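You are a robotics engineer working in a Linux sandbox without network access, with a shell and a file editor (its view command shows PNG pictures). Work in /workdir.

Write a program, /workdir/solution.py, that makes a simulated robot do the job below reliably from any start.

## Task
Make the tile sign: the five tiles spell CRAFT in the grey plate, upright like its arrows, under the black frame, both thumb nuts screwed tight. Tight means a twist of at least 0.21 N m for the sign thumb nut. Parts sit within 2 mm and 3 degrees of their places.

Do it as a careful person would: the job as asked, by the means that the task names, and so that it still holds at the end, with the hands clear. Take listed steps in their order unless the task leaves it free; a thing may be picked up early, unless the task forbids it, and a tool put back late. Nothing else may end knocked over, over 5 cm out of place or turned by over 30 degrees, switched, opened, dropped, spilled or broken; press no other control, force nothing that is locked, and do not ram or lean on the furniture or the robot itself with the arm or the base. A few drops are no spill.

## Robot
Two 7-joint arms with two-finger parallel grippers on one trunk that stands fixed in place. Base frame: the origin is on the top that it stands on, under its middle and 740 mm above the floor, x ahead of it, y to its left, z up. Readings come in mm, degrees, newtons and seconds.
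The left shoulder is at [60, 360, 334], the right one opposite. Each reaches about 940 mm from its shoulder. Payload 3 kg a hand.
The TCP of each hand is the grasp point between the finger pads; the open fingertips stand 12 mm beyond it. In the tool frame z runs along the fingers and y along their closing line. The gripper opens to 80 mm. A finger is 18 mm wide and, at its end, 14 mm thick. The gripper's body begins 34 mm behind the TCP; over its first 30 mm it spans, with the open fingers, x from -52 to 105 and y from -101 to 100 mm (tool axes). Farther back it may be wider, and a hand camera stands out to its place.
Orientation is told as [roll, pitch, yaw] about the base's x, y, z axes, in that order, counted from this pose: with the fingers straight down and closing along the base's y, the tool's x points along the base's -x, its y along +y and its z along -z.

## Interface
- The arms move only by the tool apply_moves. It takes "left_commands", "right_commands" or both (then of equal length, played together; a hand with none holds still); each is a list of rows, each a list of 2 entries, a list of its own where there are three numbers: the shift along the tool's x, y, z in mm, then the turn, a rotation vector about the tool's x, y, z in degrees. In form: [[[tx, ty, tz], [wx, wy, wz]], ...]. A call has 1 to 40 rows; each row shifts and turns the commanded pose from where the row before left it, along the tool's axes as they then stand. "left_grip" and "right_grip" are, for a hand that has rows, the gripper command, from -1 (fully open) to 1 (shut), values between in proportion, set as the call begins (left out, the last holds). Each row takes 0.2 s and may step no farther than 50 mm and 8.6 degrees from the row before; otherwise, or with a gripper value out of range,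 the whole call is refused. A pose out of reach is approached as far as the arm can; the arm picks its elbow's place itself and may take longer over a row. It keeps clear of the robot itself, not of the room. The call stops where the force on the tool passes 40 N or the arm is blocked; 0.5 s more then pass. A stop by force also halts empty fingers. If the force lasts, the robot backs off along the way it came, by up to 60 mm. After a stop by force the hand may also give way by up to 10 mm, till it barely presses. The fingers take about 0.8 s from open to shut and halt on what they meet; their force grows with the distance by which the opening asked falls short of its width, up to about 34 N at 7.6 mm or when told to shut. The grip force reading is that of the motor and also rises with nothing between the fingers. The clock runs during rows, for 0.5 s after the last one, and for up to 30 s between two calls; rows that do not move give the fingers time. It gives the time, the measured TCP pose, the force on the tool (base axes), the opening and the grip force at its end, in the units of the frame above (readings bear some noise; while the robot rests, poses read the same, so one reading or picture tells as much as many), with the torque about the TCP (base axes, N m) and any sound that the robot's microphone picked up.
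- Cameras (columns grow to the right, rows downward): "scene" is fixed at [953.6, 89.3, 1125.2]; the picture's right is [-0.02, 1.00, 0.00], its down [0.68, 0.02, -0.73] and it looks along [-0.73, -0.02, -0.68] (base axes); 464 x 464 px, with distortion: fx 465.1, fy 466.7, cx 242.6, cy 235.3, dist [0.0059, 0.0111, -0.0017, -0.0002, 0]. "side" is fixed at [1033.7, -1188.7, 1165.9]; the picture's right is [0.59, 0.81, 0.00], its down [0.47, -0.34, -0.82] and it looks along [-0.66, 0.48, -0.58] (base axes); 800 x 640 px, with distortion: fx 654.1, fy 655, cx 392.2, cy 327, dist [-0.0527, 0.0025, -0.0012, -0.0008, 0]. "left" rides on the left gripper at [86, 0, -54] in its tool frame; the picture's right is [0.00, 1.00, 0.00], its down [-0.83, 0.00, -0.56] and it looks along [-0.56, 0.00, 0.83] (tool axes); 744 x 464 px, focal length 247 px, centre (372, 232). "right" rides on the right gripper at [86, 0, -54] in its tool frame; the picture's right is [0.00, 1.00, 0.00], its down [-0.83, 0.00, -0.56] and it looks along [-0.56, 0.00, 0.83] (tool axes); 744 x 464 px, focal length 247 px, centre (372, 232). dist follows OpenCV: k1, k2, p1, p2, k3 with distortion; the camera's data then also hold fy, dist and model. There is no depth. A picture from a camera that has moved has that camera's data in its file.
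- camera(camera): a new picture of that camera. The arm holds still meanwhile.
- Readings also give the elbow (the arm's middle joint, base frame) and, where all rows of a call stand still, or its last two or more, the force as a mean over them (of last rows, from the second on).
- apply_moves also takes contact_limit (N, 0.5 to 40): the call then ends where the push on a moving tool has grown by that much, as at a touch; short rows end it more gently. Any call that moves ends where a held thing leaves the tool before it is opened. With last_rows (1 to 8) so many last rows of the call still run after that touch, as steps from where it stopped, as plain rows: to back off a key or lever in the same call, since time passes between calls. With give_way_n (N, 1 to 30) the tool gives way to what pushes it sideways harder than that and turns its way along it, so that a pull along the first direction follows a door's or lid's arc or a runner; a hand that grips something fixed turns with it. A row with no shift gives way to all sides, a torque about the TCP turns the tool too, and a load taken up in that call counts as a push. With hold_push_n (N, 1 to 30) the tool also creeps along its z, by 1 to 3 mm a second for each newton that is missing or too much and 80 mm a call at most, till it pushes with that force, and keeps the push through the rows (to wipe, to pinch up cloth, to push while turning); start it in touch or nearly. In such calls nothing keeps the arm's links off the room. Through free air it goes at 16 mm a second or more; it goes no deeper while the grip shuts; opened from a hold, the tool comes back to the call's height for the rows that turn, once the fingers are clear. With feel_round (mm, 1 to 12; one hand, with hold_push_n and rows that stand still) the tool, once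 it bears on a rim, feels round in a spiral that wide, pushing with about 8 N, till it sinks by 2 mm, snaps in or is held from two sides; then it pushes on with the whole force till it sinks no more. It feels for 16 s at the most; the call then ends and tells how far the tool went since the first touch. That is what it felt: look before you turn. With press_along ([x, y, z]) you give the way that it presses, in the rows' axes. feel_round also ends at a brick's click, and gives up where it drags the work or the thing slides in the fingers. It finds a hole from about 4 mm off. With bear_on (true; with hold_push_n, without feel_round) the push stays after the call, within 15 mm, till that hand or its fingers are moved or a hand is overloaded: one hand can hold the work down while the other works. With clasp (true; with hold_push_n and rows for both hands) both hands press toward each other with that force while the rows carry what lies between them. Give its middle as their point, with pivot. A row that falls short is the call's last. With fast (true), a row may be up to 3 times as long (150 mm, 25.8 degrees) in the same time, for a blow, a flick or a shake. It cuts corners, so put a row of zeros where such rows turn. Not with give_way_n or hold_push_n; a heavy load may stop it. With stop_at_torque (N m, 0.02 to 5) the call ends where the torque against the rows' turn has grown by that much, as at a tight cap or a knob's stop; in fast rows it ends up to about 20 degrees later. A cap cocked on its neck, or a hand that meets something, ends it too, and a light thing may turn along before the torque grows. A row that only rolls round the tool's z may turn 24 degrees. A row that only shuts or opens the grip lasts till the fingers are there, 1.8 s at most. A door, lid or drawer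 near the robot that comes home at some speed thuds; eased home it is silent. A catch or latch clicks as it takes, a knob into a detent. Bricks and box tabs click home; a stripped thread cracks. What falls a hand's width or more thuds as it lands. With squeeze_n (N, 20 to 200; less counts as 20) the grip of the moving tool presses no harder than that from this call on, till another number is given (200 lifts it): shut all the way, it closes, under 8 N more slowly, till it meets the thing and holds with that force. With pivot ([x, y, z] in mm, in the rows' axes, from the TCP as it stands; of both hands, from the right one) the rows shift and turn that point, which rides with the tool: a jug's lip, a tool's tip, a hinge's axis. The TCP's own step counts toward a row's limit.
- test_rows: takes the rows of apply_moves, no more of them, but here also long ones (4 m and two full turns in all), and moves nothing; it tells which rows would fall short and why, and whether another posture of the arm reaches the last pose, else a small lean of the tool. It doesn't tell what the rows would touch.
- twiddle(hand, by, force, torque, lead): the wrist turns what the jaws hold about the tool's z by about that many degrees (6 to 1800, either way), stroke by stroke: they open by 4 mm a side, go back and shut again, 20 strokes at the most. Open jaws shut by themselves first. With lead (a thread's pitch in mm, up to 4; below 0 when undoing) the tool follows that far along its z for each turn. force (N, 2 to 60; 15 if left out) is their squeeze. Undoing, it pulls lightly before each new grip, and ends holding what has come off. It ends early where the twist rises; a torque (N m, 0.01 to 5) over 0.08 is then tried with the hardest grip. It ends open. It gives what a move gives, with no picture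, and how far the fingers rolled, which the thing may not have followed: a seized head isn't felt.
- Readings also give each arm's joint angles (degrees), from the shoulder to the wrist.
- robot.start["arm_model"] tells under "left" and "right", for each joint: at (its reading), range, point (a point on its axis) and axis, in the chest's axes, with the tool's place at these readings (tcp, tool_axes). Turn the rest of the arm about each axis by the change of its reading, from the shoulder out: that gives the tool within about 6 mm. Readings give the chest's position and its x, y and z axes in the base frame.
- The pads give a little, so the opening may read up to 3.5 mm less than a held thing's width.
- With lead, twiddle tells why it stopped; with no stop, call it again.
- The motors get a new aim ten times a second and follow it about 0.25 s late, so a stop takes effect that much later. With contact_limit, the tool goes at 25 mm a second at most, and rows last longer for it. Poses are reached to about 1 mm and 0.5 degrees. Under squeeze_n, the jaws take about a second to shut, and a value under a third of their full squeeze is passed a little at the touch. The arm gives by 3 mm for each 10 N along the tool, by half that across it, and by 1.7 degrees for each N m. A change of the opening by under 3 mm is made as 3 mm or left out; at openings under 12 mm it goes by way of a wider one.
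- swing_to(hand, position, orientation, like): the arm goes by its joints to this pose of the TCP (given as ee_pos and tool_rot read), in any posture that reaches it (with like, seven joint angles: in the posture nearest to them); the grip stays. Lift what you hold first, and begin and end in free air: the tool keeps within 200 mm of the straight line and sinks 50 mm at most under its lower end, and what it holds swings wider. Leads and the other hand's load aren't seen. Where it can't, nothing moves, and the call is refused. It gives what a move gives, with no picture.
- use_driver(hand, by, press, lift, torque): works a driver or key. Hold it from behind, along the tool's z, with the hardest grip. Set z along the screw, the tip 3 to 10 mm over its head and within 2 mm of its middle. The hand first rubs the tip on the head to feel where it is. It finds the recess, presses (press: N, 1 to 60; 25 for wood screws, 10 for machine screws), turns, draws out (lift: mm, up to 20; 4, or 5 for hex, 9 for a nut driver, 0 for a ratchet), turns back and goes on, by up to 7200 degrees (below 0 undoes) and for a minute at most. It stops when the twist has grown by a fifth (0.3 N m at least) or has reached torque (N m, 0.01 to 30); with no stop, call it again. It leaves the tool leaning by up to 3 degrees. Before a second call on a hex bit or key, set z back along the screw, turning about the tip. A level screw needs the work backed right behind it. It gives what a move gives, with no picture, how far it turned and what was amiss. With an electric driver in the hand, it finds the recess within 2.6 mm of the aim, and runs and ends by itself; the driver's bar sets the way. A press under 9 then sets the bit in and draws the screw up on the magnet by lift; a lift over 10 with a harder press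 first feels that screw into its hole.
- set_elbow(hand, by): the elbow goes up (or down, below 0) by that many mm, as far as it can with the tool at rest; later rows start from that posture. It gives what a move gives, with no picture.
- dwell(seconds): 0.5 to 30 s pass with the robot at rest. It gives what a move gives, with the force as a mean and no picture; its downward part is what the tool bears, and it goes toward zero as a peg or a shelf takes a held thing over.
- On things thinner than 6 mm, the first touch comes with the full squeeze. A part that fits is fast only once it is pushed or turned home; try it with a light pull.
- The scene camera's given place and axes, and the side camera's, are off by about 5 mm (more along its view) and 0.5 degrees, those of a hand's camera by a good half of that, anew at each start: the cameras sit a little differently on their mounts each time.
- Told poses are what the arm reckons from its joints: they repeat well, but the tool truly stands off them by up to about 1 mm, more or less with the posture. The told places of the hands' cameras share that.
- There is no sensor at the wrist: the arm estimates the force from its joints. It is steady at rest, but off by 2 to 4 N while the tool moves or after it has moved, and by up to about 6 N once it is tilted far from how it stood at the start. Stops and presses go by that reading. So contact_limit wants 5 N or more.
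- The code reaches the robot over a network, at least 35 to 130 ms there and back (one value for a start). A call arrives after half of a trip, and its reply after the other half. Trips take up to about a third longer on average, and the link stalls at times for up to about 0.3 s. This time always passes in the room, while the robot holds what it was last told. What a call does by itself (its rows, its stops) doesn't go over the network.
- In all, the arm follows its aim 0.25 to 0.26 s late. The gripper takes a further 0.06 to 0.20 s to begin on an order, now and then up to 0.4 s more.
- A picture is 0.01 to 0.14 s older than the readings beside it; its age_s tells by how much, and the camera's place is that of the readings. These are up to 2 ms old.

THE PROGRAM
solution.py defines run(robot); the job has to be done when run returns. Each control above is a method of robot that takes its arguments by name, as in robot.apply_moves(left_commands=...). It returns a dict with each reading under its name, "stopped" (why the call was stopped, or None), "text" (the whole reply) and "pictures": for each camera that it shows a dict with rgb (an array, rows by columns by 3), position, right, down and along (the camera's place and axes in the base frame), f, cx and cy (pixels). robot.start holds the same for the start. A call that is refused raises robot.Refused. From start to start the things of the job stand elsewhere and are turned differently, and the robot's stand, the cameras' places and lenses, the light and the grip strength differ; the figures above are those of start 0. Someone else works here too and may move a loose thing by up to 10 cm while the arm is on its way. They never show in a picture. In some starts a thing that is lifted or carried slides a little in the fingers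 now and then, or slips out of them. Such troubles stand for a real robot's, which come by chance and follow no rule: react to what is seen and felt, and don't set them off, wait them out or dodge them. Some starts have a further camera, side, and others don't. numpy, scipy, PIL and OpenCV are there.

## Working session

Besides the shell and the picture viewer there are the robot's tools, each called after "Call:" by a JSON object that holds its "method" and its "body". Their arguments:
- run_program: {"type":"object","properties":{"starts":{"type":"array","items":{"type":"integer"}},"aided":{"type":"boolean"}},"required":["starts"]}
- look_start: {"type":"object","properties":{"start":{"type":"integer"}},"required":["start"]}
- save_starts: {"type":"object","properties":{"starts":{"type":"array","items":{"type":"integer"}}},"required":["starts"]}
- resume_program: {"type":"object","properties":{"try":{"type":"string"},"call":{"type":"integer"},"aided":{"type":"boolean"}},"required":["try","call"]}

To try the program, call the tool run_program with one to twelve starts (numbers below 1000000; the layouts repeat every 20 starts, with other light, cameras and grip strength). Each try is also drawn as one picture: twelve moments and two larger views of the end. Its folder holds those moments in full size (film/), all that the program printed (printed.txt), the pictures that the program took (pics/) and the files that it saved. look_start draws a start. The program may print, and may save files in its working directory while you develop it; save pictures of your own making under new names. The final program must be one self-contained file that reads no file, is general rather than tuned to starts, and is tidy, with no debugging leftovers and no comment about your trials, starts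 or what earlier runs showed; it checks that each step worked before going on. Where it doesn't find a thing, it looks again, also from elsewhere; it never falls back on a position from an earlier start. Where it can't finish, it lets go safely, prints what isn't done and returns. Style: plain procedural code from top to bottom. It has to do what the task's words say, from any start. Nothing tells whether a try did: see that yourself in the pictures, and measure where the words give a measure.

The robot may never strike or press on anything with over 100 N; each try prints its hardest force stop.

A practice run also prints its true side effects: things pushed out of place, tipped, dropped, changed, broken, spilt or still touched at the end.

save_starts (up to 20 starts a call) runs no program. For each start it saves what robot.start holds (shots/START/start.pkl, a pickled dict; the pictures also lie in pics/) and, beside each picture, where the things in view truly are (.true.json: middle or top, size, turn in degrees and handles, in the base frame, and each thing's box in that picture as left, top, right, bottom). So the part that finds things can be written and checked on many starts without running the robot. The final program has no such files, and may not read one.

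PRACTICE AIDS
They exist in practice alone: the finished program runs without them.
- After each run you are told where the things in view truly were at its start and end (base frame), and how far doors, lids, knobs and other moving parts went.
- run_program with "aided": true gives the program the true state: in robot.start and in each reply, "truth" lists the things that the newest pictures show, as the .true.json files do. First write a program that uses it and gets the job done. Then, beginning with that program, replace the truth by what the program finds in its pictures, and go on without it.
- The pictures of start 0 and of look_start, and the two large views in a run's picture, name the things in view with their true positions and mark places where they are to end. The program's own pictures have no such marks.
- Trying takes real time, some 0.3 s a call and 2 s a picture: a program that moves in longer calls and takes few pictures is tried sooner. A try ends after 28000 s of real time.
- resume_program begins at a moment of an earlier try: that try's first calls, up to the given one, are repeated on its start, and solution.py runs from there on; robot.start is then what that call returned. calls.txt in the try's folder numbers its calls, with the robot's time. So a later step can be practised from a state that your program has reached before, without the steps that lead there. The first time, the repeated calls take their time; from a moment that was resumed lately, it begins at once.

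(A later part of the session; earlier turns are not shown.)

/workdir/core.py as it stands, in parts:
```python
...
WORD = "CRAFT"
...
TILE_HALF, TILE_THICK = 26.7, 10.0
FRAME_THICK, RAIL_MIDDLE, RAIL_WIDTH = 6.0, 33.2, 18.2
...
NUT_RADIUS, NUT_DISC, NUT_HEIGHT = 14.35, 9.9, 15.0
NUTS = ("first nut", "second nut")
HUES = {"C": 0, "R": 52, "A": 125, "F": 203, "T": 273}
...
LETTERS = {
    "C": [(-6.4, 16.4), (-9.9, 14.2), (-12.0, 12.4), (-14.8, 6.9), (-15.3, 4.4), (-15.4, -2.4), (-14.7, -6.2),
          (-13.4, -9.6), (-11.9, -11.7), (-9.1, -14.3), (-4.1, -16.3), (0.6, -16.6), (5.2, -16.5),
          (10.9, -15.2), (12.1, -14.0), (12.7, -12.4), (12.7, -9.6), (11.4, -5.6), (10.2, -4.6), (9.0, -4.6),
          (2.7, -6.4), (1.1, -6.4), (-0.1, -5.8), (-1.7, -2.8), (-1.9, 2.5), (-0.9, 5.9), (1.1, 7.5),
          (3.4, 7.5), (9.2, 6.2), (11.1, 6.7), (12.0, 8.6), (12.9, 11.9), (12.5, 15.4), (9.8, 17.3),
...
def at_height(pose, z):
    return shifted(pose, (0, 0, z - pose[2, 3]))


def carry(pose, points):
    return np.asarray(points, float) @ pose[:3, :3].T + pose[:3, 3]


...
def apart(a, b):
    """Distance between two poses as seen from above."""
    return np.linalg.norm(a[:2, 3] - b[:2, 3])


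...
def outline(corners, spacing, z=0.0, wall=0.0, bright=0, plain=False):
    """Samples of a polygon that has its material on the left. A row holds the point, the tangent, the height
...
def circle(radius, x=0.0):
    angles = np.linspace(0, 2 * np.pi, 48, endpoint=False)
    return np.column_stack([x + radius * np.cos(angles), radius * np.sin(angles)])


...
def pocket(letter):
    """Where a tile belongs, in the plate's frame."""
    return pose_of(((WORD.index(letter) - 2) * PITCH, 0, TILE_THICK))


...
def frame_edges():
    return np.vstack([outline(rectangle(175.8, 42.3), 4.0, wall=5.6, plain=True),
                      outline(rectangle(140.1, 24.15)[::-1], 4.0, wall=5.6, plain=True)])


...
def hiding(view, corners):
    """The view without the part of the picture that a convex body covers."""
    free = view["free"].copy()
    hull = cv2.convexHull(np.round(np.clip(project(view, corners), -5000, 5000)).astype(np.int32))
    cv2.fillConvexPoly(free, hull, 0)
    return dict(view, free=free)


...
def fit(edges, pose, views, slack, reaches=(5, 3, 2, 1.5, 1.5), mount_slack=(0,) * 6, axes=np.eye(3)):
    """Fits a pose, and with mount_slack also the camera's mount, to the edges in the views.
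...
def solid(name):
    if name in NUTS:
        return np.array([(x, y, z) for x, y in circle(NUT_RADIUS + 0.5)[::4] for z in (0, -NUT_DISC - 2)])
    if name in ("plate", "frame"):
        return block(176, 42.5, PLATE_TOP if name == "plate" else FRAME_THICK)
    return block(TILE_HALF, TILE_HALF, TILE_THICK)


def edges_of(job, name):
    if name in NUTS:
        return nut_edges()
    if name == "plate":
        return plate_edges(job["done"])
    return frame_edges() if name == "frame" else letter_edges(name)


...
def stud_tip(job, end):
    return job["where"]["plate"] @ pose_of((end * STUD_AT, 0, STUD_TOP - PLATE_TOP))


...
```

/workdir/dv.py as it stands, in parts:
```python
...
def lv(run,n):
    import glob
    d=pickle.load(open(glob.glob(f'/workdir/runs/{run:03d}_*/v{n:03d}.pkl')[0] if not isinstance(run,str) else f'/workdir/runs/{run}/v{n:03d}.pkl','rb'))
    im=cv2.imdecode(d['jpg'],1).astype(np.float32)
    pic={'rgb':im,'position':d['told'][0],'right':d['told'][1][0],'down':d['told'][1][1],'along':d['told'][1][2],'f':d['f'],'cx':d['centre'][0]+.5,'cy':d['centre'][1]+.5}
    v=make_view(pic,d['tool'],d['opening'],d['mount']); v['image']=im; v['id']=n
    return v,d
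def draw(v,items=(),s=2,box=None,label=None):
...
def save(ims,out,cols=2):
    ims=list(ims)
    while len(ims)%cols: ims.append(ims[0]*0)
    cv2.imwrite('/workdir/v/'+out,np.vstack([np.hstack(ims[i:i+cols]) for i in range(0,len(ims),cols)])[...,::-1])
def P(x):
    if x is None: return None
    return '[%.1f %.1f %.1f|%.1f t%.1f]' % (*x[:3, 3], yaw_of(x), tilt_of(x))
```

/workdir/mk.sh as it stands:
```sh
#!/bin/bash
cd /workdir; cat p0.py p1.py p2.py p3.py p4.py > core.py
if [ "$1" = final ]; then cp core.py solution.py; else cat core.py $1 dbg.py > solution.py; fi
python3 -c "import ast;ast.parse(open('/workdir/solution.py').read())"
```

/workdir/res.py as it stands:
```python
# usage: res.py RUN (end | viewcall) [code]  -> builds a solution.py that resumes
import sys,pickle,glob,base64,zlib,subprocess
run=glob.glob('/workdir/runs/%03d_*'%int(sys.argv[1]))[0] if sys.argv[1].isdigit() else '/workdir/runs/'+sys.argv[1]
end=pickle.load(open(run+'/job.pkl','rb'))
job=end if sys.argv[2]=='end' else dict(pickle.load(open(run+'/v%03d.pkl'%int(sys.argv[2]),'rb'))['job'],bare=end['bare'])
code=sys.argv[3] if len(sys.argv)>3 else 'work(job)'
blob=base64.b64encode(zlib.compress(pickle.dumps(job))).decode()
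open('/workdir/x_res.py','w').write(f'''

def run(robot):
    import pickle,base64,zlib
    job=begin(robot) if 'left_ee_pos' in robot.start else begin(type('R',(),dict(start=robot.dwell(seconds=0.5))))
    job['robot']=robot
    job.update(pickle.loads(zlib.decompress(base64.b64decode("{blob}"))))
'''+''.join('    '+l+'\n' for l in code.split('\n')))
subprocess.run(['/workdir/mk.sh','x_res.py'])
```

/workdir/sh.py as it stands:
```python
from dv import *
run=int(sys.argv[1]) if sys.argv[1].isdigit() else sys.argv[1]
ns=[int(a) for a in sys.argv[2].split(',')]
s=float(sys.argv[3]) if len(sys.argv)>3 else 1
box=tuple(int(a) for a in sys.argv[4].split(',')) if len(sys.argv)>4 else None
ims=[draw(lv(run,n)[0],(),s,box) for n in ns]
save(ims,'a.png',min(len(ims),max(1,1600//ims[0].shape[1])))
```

```bash
cd /workdir && cat > t41.py <<'E'
from dv import *
ims=[]
for n in (224,227,230,208):
    v,d=lv(26,n); job=d['job']; job['done']=list(WORD)+['frame']
    pl=job['where']['plate']
    tr=[(x['centre'],x['yaw']) for x in d['truth'] if 'plate' in x['name']]
    ed=edges_of(job,'plate')
    if n!=208:
        v=hiding(v,carry(v['tool']@np.linalg.inv(job['grasp']['left']),solid('first nut')))
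    r=fit(ed,at_height(pl,11),[v],(6,6,.15,.05,.05,3),(7,4,2,1.5,1.5))
    print(n,P(pl),P(r[0]),r[2],r[3],tr)
    ims.append(draw(v,[(ed,r[0])],1.2))
save(ims,'a.png',2)
E
python3 t41.py
```

```text
224 [387.9 -65.1 10.9|91.4 t0.0] [389.2 -64.3 10.7|91.8 t0.0] 0.40718562874251496 68 [([388.0, -65.0, 19.0], 91.0)]
227 [387.9 -65.1 10.9|91.4 t0.0] [388.1 -65.5 11.0|91.3 t0.0] 0.42857142857142855 3 [([388.0, -65.0, 19.0], 91.0)]
230 [387.9 -65.1 10.9|91.4 t0.0] [388.6 -63.8 10.9|91.0 t0.0] 0.5543478260869565 92 [([388.0, -65.0, 19.0], 91.0)]
208 [387.9 -64.5 10.8|91.5 t0.0] [387.9 -65.1 10.9|91.4 t0.0] 0.8888888888888888 72 [([388.0, -65.0, 19.0], 91.0)]
```

View /workdir/v/a.png

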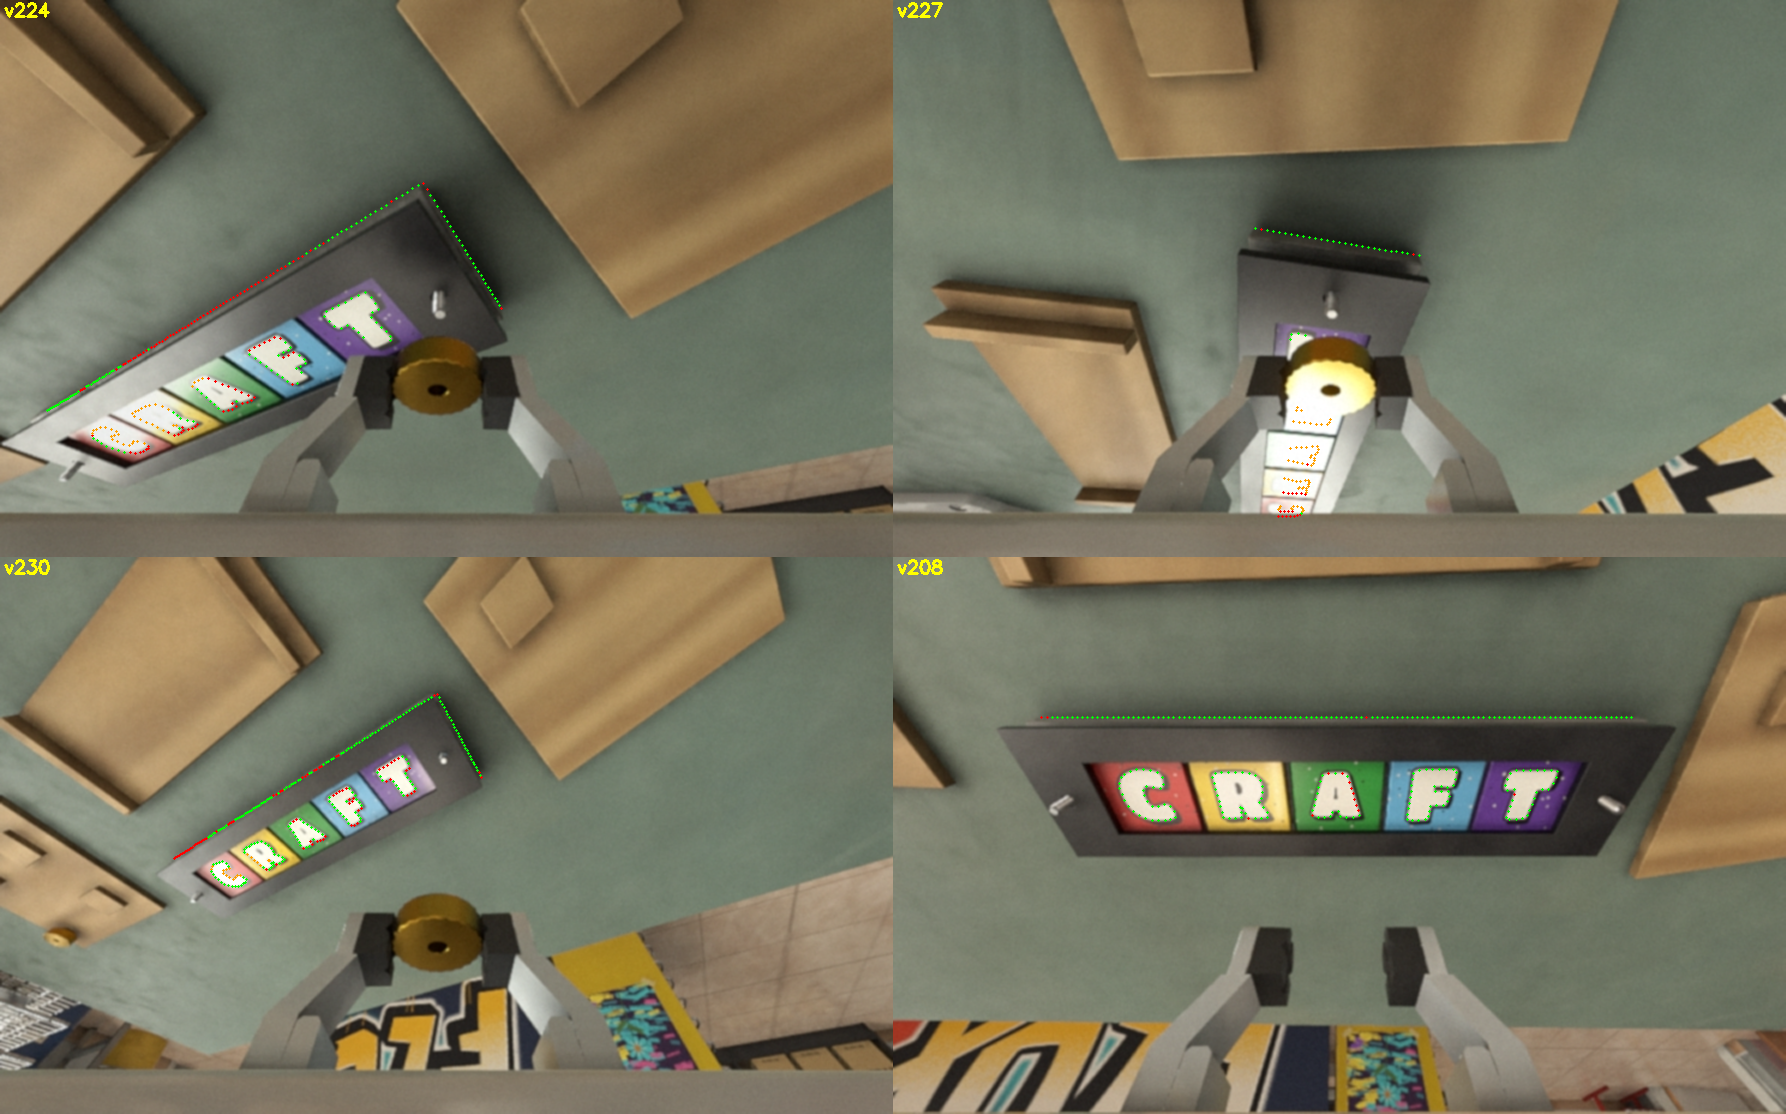

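```bash
cd /workdir && grep -l feel_round runs/*/calls.txt *.py; for r in 012 013 014 015 016 017 018 019 020; do ./lg ${r}_start8 150 | sed -n '/>set_nut/,/^ *set_nut/p' | grep 'sink\|see_plate\|see_in_hand\|line_up' | head -14; done; python3 sh.py 26 224,227 6 330,210,410,360
```

```text
   see_in_hand  right v50 = True T[-0.2 0.5 3.9|120.0 t0.1]
   see_plate  v50 = True P[258.9 -76.1 10.9|-93.3 t0.0]
  line_up  right T[267.8 84.0 61.3|146.9 t0.1] = None 
  sink  right 48.85 = 2.75 
   see_in_hand  left v108 = True T[-1.6 -0.8 3.5|-120.0 t0.0]
   see_plate  v108 = True P[260.7 -76.8 10.7|-93.3 t0.0]
  line_up  left T[249.7 -236.4 60.6|-153.3 t0.0] = None 
  sink  left 48.14 = 2.76 
```

View /workdir/v/a.png

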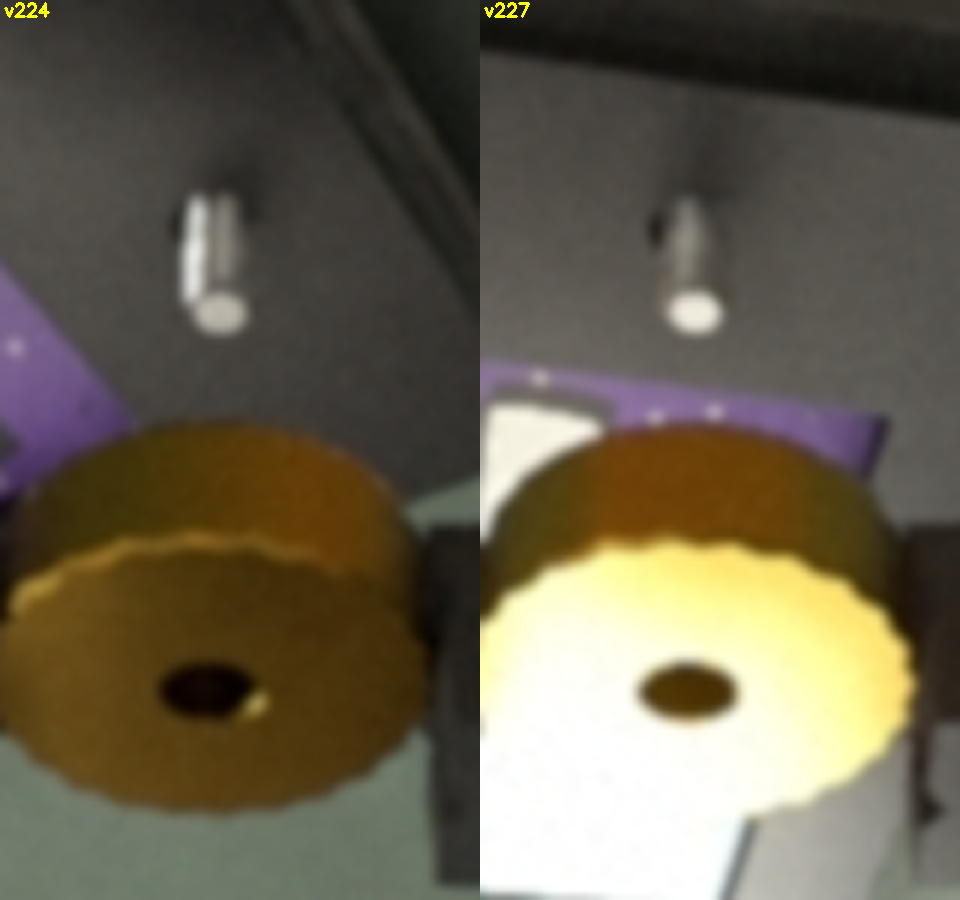

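```bash
cd /workdir && ls runs/020_start8/v*.pkl runs/012_start8/v*.pkl | head -30; cat > t42.py <<'E'
from dv import *
ims=[]
def pe(done):
    parts=[frame_edges()+(0,0,TILE_THICK+FRAME_THICK,0,0,0,0,0,0)]
    for letter in WORD:
        parts.append(outline(LETTERS[letter]+pocket(letter)[:2,3],4.0,z=TILE_THICK,bright=1))
    return np.vstack(parts)
for r,n in ((26,224),(26,227),(26,230),(26,208),(20,50),(20,108),(26,268),(26,270)):
    try: v,d=lv(r,n)
    except Exception as e: print(r,n,e); continue
    job=d['job']; job['done']=list(WORD)+['frame']
    pl=job['where']['plate']
    tr=[(x['centre'],x['yaw']) for x in d['truth'] if 'plate' in x['name']]
    h=d['hand']
    if job['held'][h]:
        v=hiding(v,carry(v['tool']@np.linalg.inv(job['grasp'][h]),solid('first nut')))
    ed=pe(0)
    f=fit(ed,at_height(pl,11),[v],(6,6,.15,.05,.05,3),(7,4,2,1.5,1.5))
    print(n,P(pl),P(f[0]),'%.2f'%f[2],f[3],tr)
    job['where']['plate']=f[0]
    end=min((-1,1),key=lambda e:apart(stud_tip(job,e),v['tool']))
    tip=stud_tip(job,end)
    for rad in (2.0,2.3,2.6):
        disc=outline(circle(rad),0.4,bright=1)
        g=fit(disc,tip,[v],(2,2,0,0,0,0),(3,2,1.5,1.5))
        print('    stud',rad,P(tip),P(g[0]),'%.2f'%g[2],g[3])
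    ims.append(draw(v,[(ed,f[0])],1.0))
save(ims,'a.png',2)
E
python3 t42.py; sed -n 236,241p runs/026_start1/calls.txt | cut -c1-200
python3 res.py 26 230 'hand="left"
job["aim"][hand]=tool_pose(job,hand)
print(job["now"]["left_ee_pos"])
print(sink(job,hand,48))
r=act(job,"apply_moves",left_commands=[STILL]*3,hold_push_n=8,feel_round=4)
print(r["text"][:900]); print([x for x in r["truth"] if "nut" in x["name"] or "plate" in x["name"]])
r=act(job,"dwell",seconds=0.5)
set_fingers(job,hand,41)
job["aim"][hand]=tool_pose(job,hand)
follow(job,hand,[at_height(job["aim"][hand],80)])
look(job,hand)'
```

```text
runs/012_start8/v009.pkl
runs/012_start8/v016.pkl
runs/012_start8/v019.pkl
runs/012_start8/v022.pkl
runs/012_start8/v025.pkl
runs/012_start8/v028.pkl
runs/012_start8/v031.pkl
runs/020_start8/v006.pkl
runs/020_start8/v019.pkl
runs/020_start8/v022.pkl
runs/020_start8/v025.pkl
runs/020_start8/v029.pkl
runs/020_start8/v037.pkl
runs/020_start8/v043.pkl
runs/020_start8/v050.pkl
runs/020_start8/v056.pkl
runs/020_start8/v062.pkl
runs/020_start8/v093.pkl
runs/020_start8/v101.pkl
runs/020_start8/v108.pkl
runs/020_start8/v114.pkl
runs/020_start8/v120.pkl
runs/020_start8/v153.pkl
runs/020_start8/v156.pkl
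runs/020_start8/v160.pkl
runs/020_start8/v163.pkl
runs/020_start8/v178.pkl
runs/020_start8/v181.pkl
runs/020_start8/v185.pkl
runs/020_start8/v188.pkl
224 [387.9 -65.1 10.9|91.4 t0.0] [387.7 -64.4 10.6|91.5 t0.1] 0.68 89 [([388.0, -65.0, 19.0], 91.0)]
    stud 2.0 [383.6 95.5 39.0|91.5 t0.1] [383.7 95.8 39.0|91.5 t0.1] 1.00 15
    stud 2.3 [383.6 95.5 39.0|91.5 t0.1] [383.6 95.8 39.0|91.5 t0.1] 0.94 17
    stud 2.6 [383.6 95.5 39.0|91.5 t0.1] [383.7 95.8 39.0|91.5 t0.1] 0.90 18
227 [387.9 -65.1 10.9|91.4 t0.0] [387.6 -65.2 11.0|91.4 t0.0] 0.55 31 [([388.0, -65.0, 19.0], 91.0)]
    stud 2.0 [383.7 94.8 38.9|91.4 t0.0] [384.1 95.4 38.9|91.4 t0.0] 1.00 15
    stud 2.3 [383.7 94.8 38.9|91.4 t0.0] [384.2 95.4 38.9|91.4 t0.0] 1.00 18
    stud 2.6 [383.7 94.8 38.9|91.4 t0.0] [384.2 95.4 38.9|91.4 t0.0] 1.00 20
230 [387.9 -65.1 10.9|91.4 t0.0] [387.6 -64.0 10.8|91.5 t0.0] 0.78 106 [([388.0, -65.0, 19.0], 91.0)]
    stud 2.0 [383.5 95.9 39.0|91.5 t0.0] [383.8 95.8 39.0|91.5 t0.0] 1.00 15
    stud 2.3 [383.5 95.9 39.0|91.5 t0.0] [383.8 95.8 39.0|91.5 t0.0] 1.00 18
    stud 2.6 [383.5 95.9 39.0|91.5 t0.0] [383.8 95.8 39.0|91.5 t0.0] 1.00 20
208 [387.9 -64.5 10.8|91.5 t0.0] [387.3 -65.2 10.7|91.4 t0.1] 0.87 130 [([388.0, -65.0, 19.0], 91.0)]
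    stud 2.0 [383.4 94.7 38.5|91.4 t0.1] [381.7 92.7 38.5|91.4 t0.1] 0.60 9
    stud 2.3 [383.4 94.7 38.5|91.4 t0.1] [381.7 92.7 38.5|91.4 t0.1] 0.67 12
    stud 2.6 [383.4 94.7 38.5|91.4 t0.1] [381.8 92.7 38.5|91.4 t0.1] 0.62 13
50 [258.7 -76.2 10.8|-93.3 t0.0] [259.6 -76.1 11.0|-93.2 t0.0] 0.75 51 [([259.0, -76.0, 19.0], -93.0)]
    stud 2.0 [268.7 83.7 39.1|-93.2 t0.0] [269.0 83.4 39.1|-93.2 t0.0] 0.75 12
    stud 2.3 [268.7 83.7 39.1|-93.2 t0.0] [269.0 83.4 39.1|-93.2 t0.0] 0.72 13
    stud 2.6 [268.7 83.7 39.1|-93.2 t0.0] [269.1 83.5 39.1|-93.2 t0.0] 0.75 15
108 [258.9 -76.1 10.9|-93.3 t0.0] [260.4 -77.0 11.1|-93.4 t0.0] 0.65 42 [([260.0, -76.0, 19.0], -93.0)]
    stud 2.0 [251.0 -236.7 39.1|-93.4 t0.0] [252.5 -236.5 39.1|-93.4 t0.0] 0.53 8
    stud 2.3 [251.0 -236.7 39.1|-93.4 t0.0] [252.8 -236.5 39.1|-93.4 t0.0] 0.50 9
    stud 2.6 [251.0 -236.7 39.1|-93.4 t0.0] [253.2 -236.3 39.1|-93.4 t0.0] 0.45 9
268 [388.6 -63.8 10.9|91.0 t0.0] [387.2 -65.2 10.8|91.5 t0.0] 0.71 52 [([388.0, -65.0, 19.0], 92.0)]
    stud 2.0 [383.1 94.8 38.8|91.5 t0.0] [383.1 94.8 38.8|91.5 t0.0] 0.00 0.0
    stud 2.3 [383.1 94.8 38.8|91.5 t0.0] [383.1 94.8 38.8|91.5 t0.0] 0.00 0.0
    stud 2.6 [383.1 94.8 38.8|91.5 t0.0] [383.1 94.8 38.8|91.5 t0.0] 0.00 0.0
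270 [388.6 -63.8 10.9|91.0 t0.0] [387.7 -65.2 10.8|91.4 t0.0] 0.74 53 [([388.0, -65.0, 19.0], 92.0)]
    stud 2.0 [383.8 94.7 38.8|91.4 t0.0] [383.8 94.7 38.8|91.4 t0.0] 0.00 0.0
    stud 2.3 [383.8 94.7 38.8|91.4 t0.0] [383.8 94.7 38.8|91.4 t0.0] 0.00 0.0
    stud 2.6 [383.8 94.7 38.8|91.4 t0.0] [383.8 94.7 38.8|91.4 t0.0] 0.00 0.0
236 281.1 s apply_moves
237 281.9 s apply_moves
238 283.1 s apply_moves
239 284.3 s apply_moves
240 285.0 s apply_moves
241 286.2 s apply_moves
```

View /workdir/v/a.png

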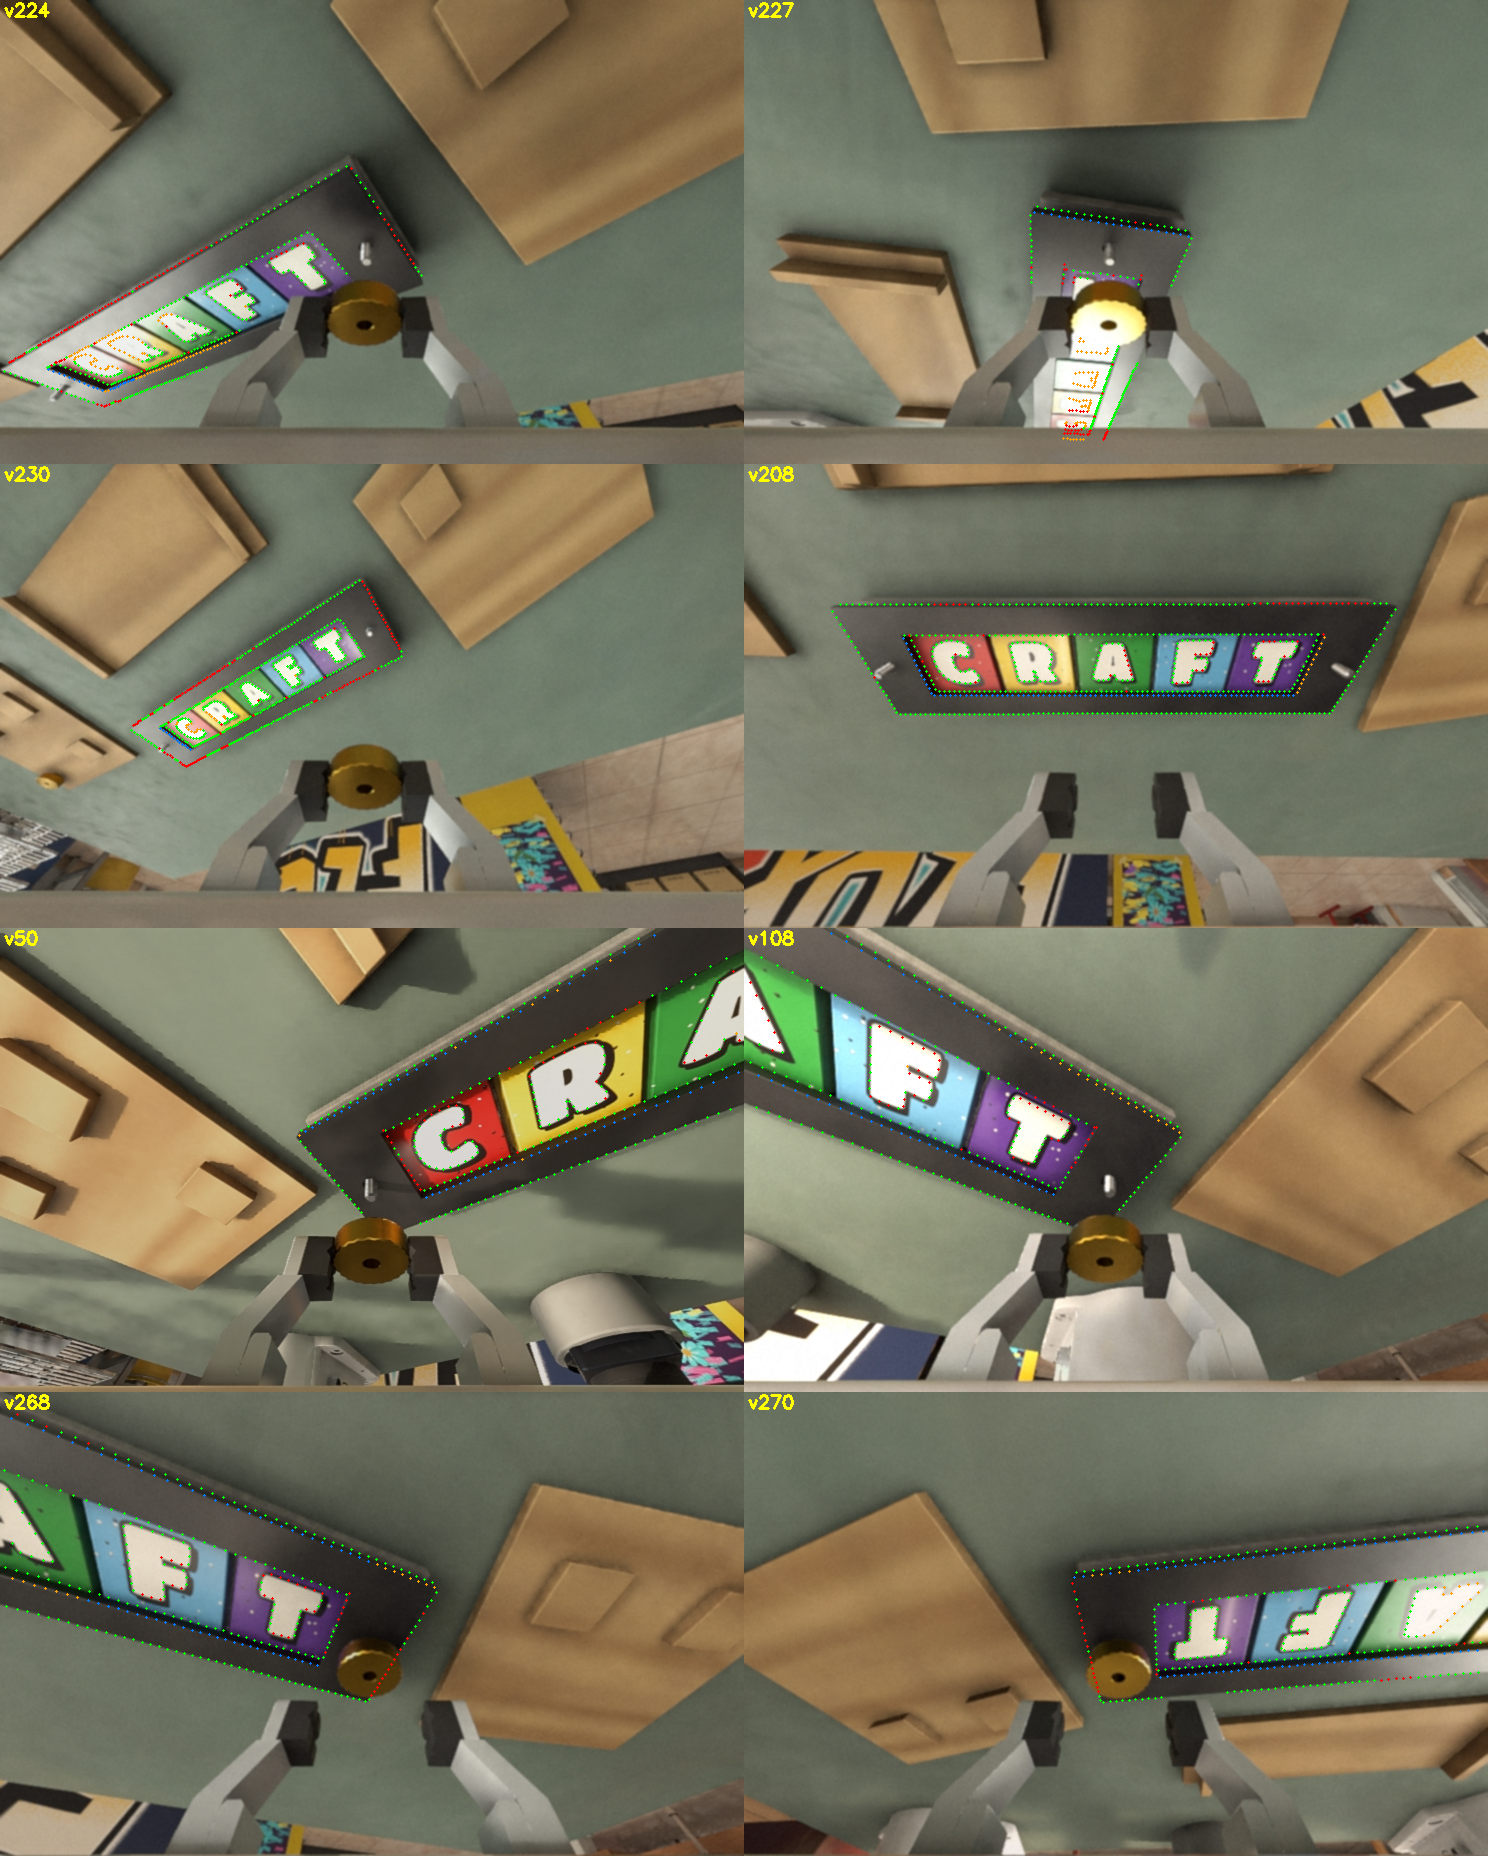

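Call:
{"method": "resume_program", "body": {"try": "026_start1", "call": 244, "aided": true}}

```text
start 1: the program ran to its end; ended at 312 s after 6 calls; force stops 0; side effects: none; picture: runs/027_start1/film.png
truly, at the start (base frame, mm): sign plate middle [388.0, -65.0, 19.0], turned 91.0 degrees; purple letter tile middle [259.0, -363.0, 20.0], turned 89.0 degrees; green letter tile middle [257.0, -453.0, 20.0], turned 179.0 degrees; yellow letter tile middle [349.0, -365.0, 20.0], turned 89.0 degrees; red letter tile middle [320.0, 186.0, 20.0], turned 14.0 degrees; blue letter tile middle [298.0, 273.0, 20.0], turned 104.0 degrees; sign frame middle [234.0, -89.0, 23.0], turned 93.0 degrees; sign thumb nut middle [360.0, -477.0, 16.0], turned -134.0 degrees; sign thumb nut middle [405.0, 316.0, 16.0], turned -116.0 degrees; left tile board middle [303.0, -409.0, 8.0], turned 89.0 degrees; right tile board middle [353.0, 241.0, 8.0], turned 104.0 degrees
truly, at the end (base frame, mm): sign plate middle [392.0, -63.0, 19.0], turned 92.0 degrees; purple letter tile middle [387.0, 52.0, 16.0], turned 92.0 degrees; green letter tile middle [391.0, -64.0, 16.0], turned 92.0 degrees; yellow letter tile middle [394.0, -122.0, 16.0], turned 92.0 degrees; red letter tile middle [396.0, -180.0, 16.0], turned 92.0 degrees; blue letter tile middle [390.0, -6.0, 16.0], turned 92.0 degrees; sign frame middle [392.0, -63.0, 24.0], turned 92.0 degrees; sign thumb nut middle [360.0, -477.0, 16.0], turned -134.0 degrees; sign thumb nut middle [385.0, 96.0, 40.0], turned -81.0 degrees; right tile board middle [353.0, 241.0, 8.0], turned 104.0 degrees; frame rest board middle [234.0, -89.0, 10.0], turned 93.0 degrees
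truly, parts that move: first print browser page turns from -55 (shut) to 55 (open) degrees: -44 at the start, -44 to -44 on the way, -44 at the end; second print browser page turns from -55 (shut) to 55 (open) degrees: -36 at the start, -36 to -36 on the way, -36 at the end
                                
                                                                                                                                                                                                        
                                                                                                                                                                                                        
                                                                                                                                                                                                        
                                                                                                                                                                                                        
                                                                                                                                                                                                        
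                                                                                                                                                                                                        
                                                                                                                                                                                                        
                                                                                                                                                                                                        
                                                                                                                                                                                                        
                                                                                                                                                                                                        
                                                                                                                                                                                                        
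                                                                                                                                                                                                        
END ['C', 'R', 'A', 'F', 'T', 'frame'] {} 6 calls 50 s
```

```bash
cd /workdir && grep -v '^ *$' runs/027_start1/printed.txt | cut -c1-700; sed -n 243,252p runs/027_start1/calls.txt; grep -c REFUSED runs/026_start1/printed.txt; grep REFUSED runs/026_start1/printed.txt | cut -c1-200
```

```text
[385.2, 93.9, 56.1]
 #1 292s l apply T[385.3 94.4 55.1|-28.6 t0.1] w29.0 q [ 26  16  10 151 -12  14  20] E [200 274 616] F [0.5, 0.3, -0.1] M0.22 G37  STOP stopped in row 3 (left hand): the force on the tool changed by as much as was asked; the commanded pose now li
sink  left 48 = 7.10 
7.100000000000001
#2 309s l apply T[385.3 96.8 50.1|-28.9 t0.4] w28.8 q [ 26  17  10 151 -12  13  19] E [205 273 614] F [-1.1, 7.0, 8.0] M0.01 G37  
clock: 309.1
left_ee_pos: [385.3, 96.8, 50.1]
left_tool_rot: [-0.2, 0.3, -28.9]
left_ft_force: [-1.1, 7.0, 8.0]
left_mean force: [0.18, 0.64, 7.31]
left_moment: [0.16, 0.15, 0.01]
left_gripper_width: 28.8
left_gripper_force: 36.8
left_joint angles: [25.9, 16.6, 10.4, 151.0, -12.1, 13.1, 18.8]
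left_elbow: [205.0, 273.1, 614.0]
right_ee_pos: [430.0, -390.0, 540.2]
right_tool_rot: [0.1, -0.1, -0.1]
right_ft_force: [0.4, 0.3, 0.1]
right_mean force: [0.44, 0.37, 0.09]
right_moment: [0.08, -0.14, -0.02]
right_gripper_width: 30.0
right_gripper_force: 0.1
right_joint angles: [-3.9, -31.9, -0.5, 119.1, -0.2, 92.7, -4.3]
right_elbow: [-36.8, -353.9, 646.1]
left joints allow a turn about the tool's z of: [270.0, -160.0]
the left tool went since the first touch: [-0.2, 2.1, -4.7]
chest position: [0.0, -0.0, 334.2]
chest axes: [[1.0, 0.0, 0.0001], [0.0, 1.0, 0.0], [-0.0001, 0.0, 1.0]]
[{'name': 'sign plate', 'centre': [392.0, -63.0, 19.0], 'size': [352.0, 85.0, 38.0], 'yaw': 92.0, 'tilt': 0, 'foot_top_z': [0.0, 39.0]}, {'name': 'sign thumb nut', 'centre': [360.0, -477.0, 16.0], 'size': [30.0, 30.0, 15.0], 'yaw': -134.0, 'tilt': 0, 'foot_top_z': [8.0, 23.0]}, {'name': 'sign thumb nut', 'centre': [385.0, 96.0, 40.0], 'size': [30.0, 30.0, 15.0], 'yaw': -80.0, 'tilt': 0, 'foot_top_z': [33.0, 48.0]}]
#3 310s r dwell T[430.0 -390.0 540.2|-0.1 t0.1] w30.0 q [ -4 -32   0 119   0  93  -4] E [ -37 -354  646] F [0.4, 0.4, 0.0] M-0.03 G0  
#4 312s l apply T[385.2 96.8 50.0|-28.9 t0.3] w40.8 q [ 26  17  10 151 -12  13  19] E [205 273 614] F [0.2, -0.4, 0.3] M0.20 G0  
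#5 312s l apply T[384.9 95.8 77.7|-28.9 t0.3] w40.8 q [ 24  11  14 152  -8  17  16] E [181 286 628] F [0.1, 0.2, -0.6] M0.03 G0  
END ['C', 'R', 'A', 'F', 'T', 'frame'] {} 6 calls 50 s
243 290.1 s apply_moves
244 291.1 s apply_moves
245 292.1 s apply_moves
246 309.1 s apply_moves
247 310.1 s dwell
248 311.5 s apply_moves
249 312.3 s apply_moves
250 312.3 s camera
6
   #58 REFUSED swing_to it found no way there; nothing moved
   #59 REFUSED swing_to it found no way there; nothing moved
   #61 REFUSED swing_to it found no way there; nothing moved
   #88 REFUSED swing_to it found no way there; nothing moved
   #89 REFUSED swing_to it found no way there; nothing moved
   #91 REFUSED swing_to it found no way there; nothing moved
```

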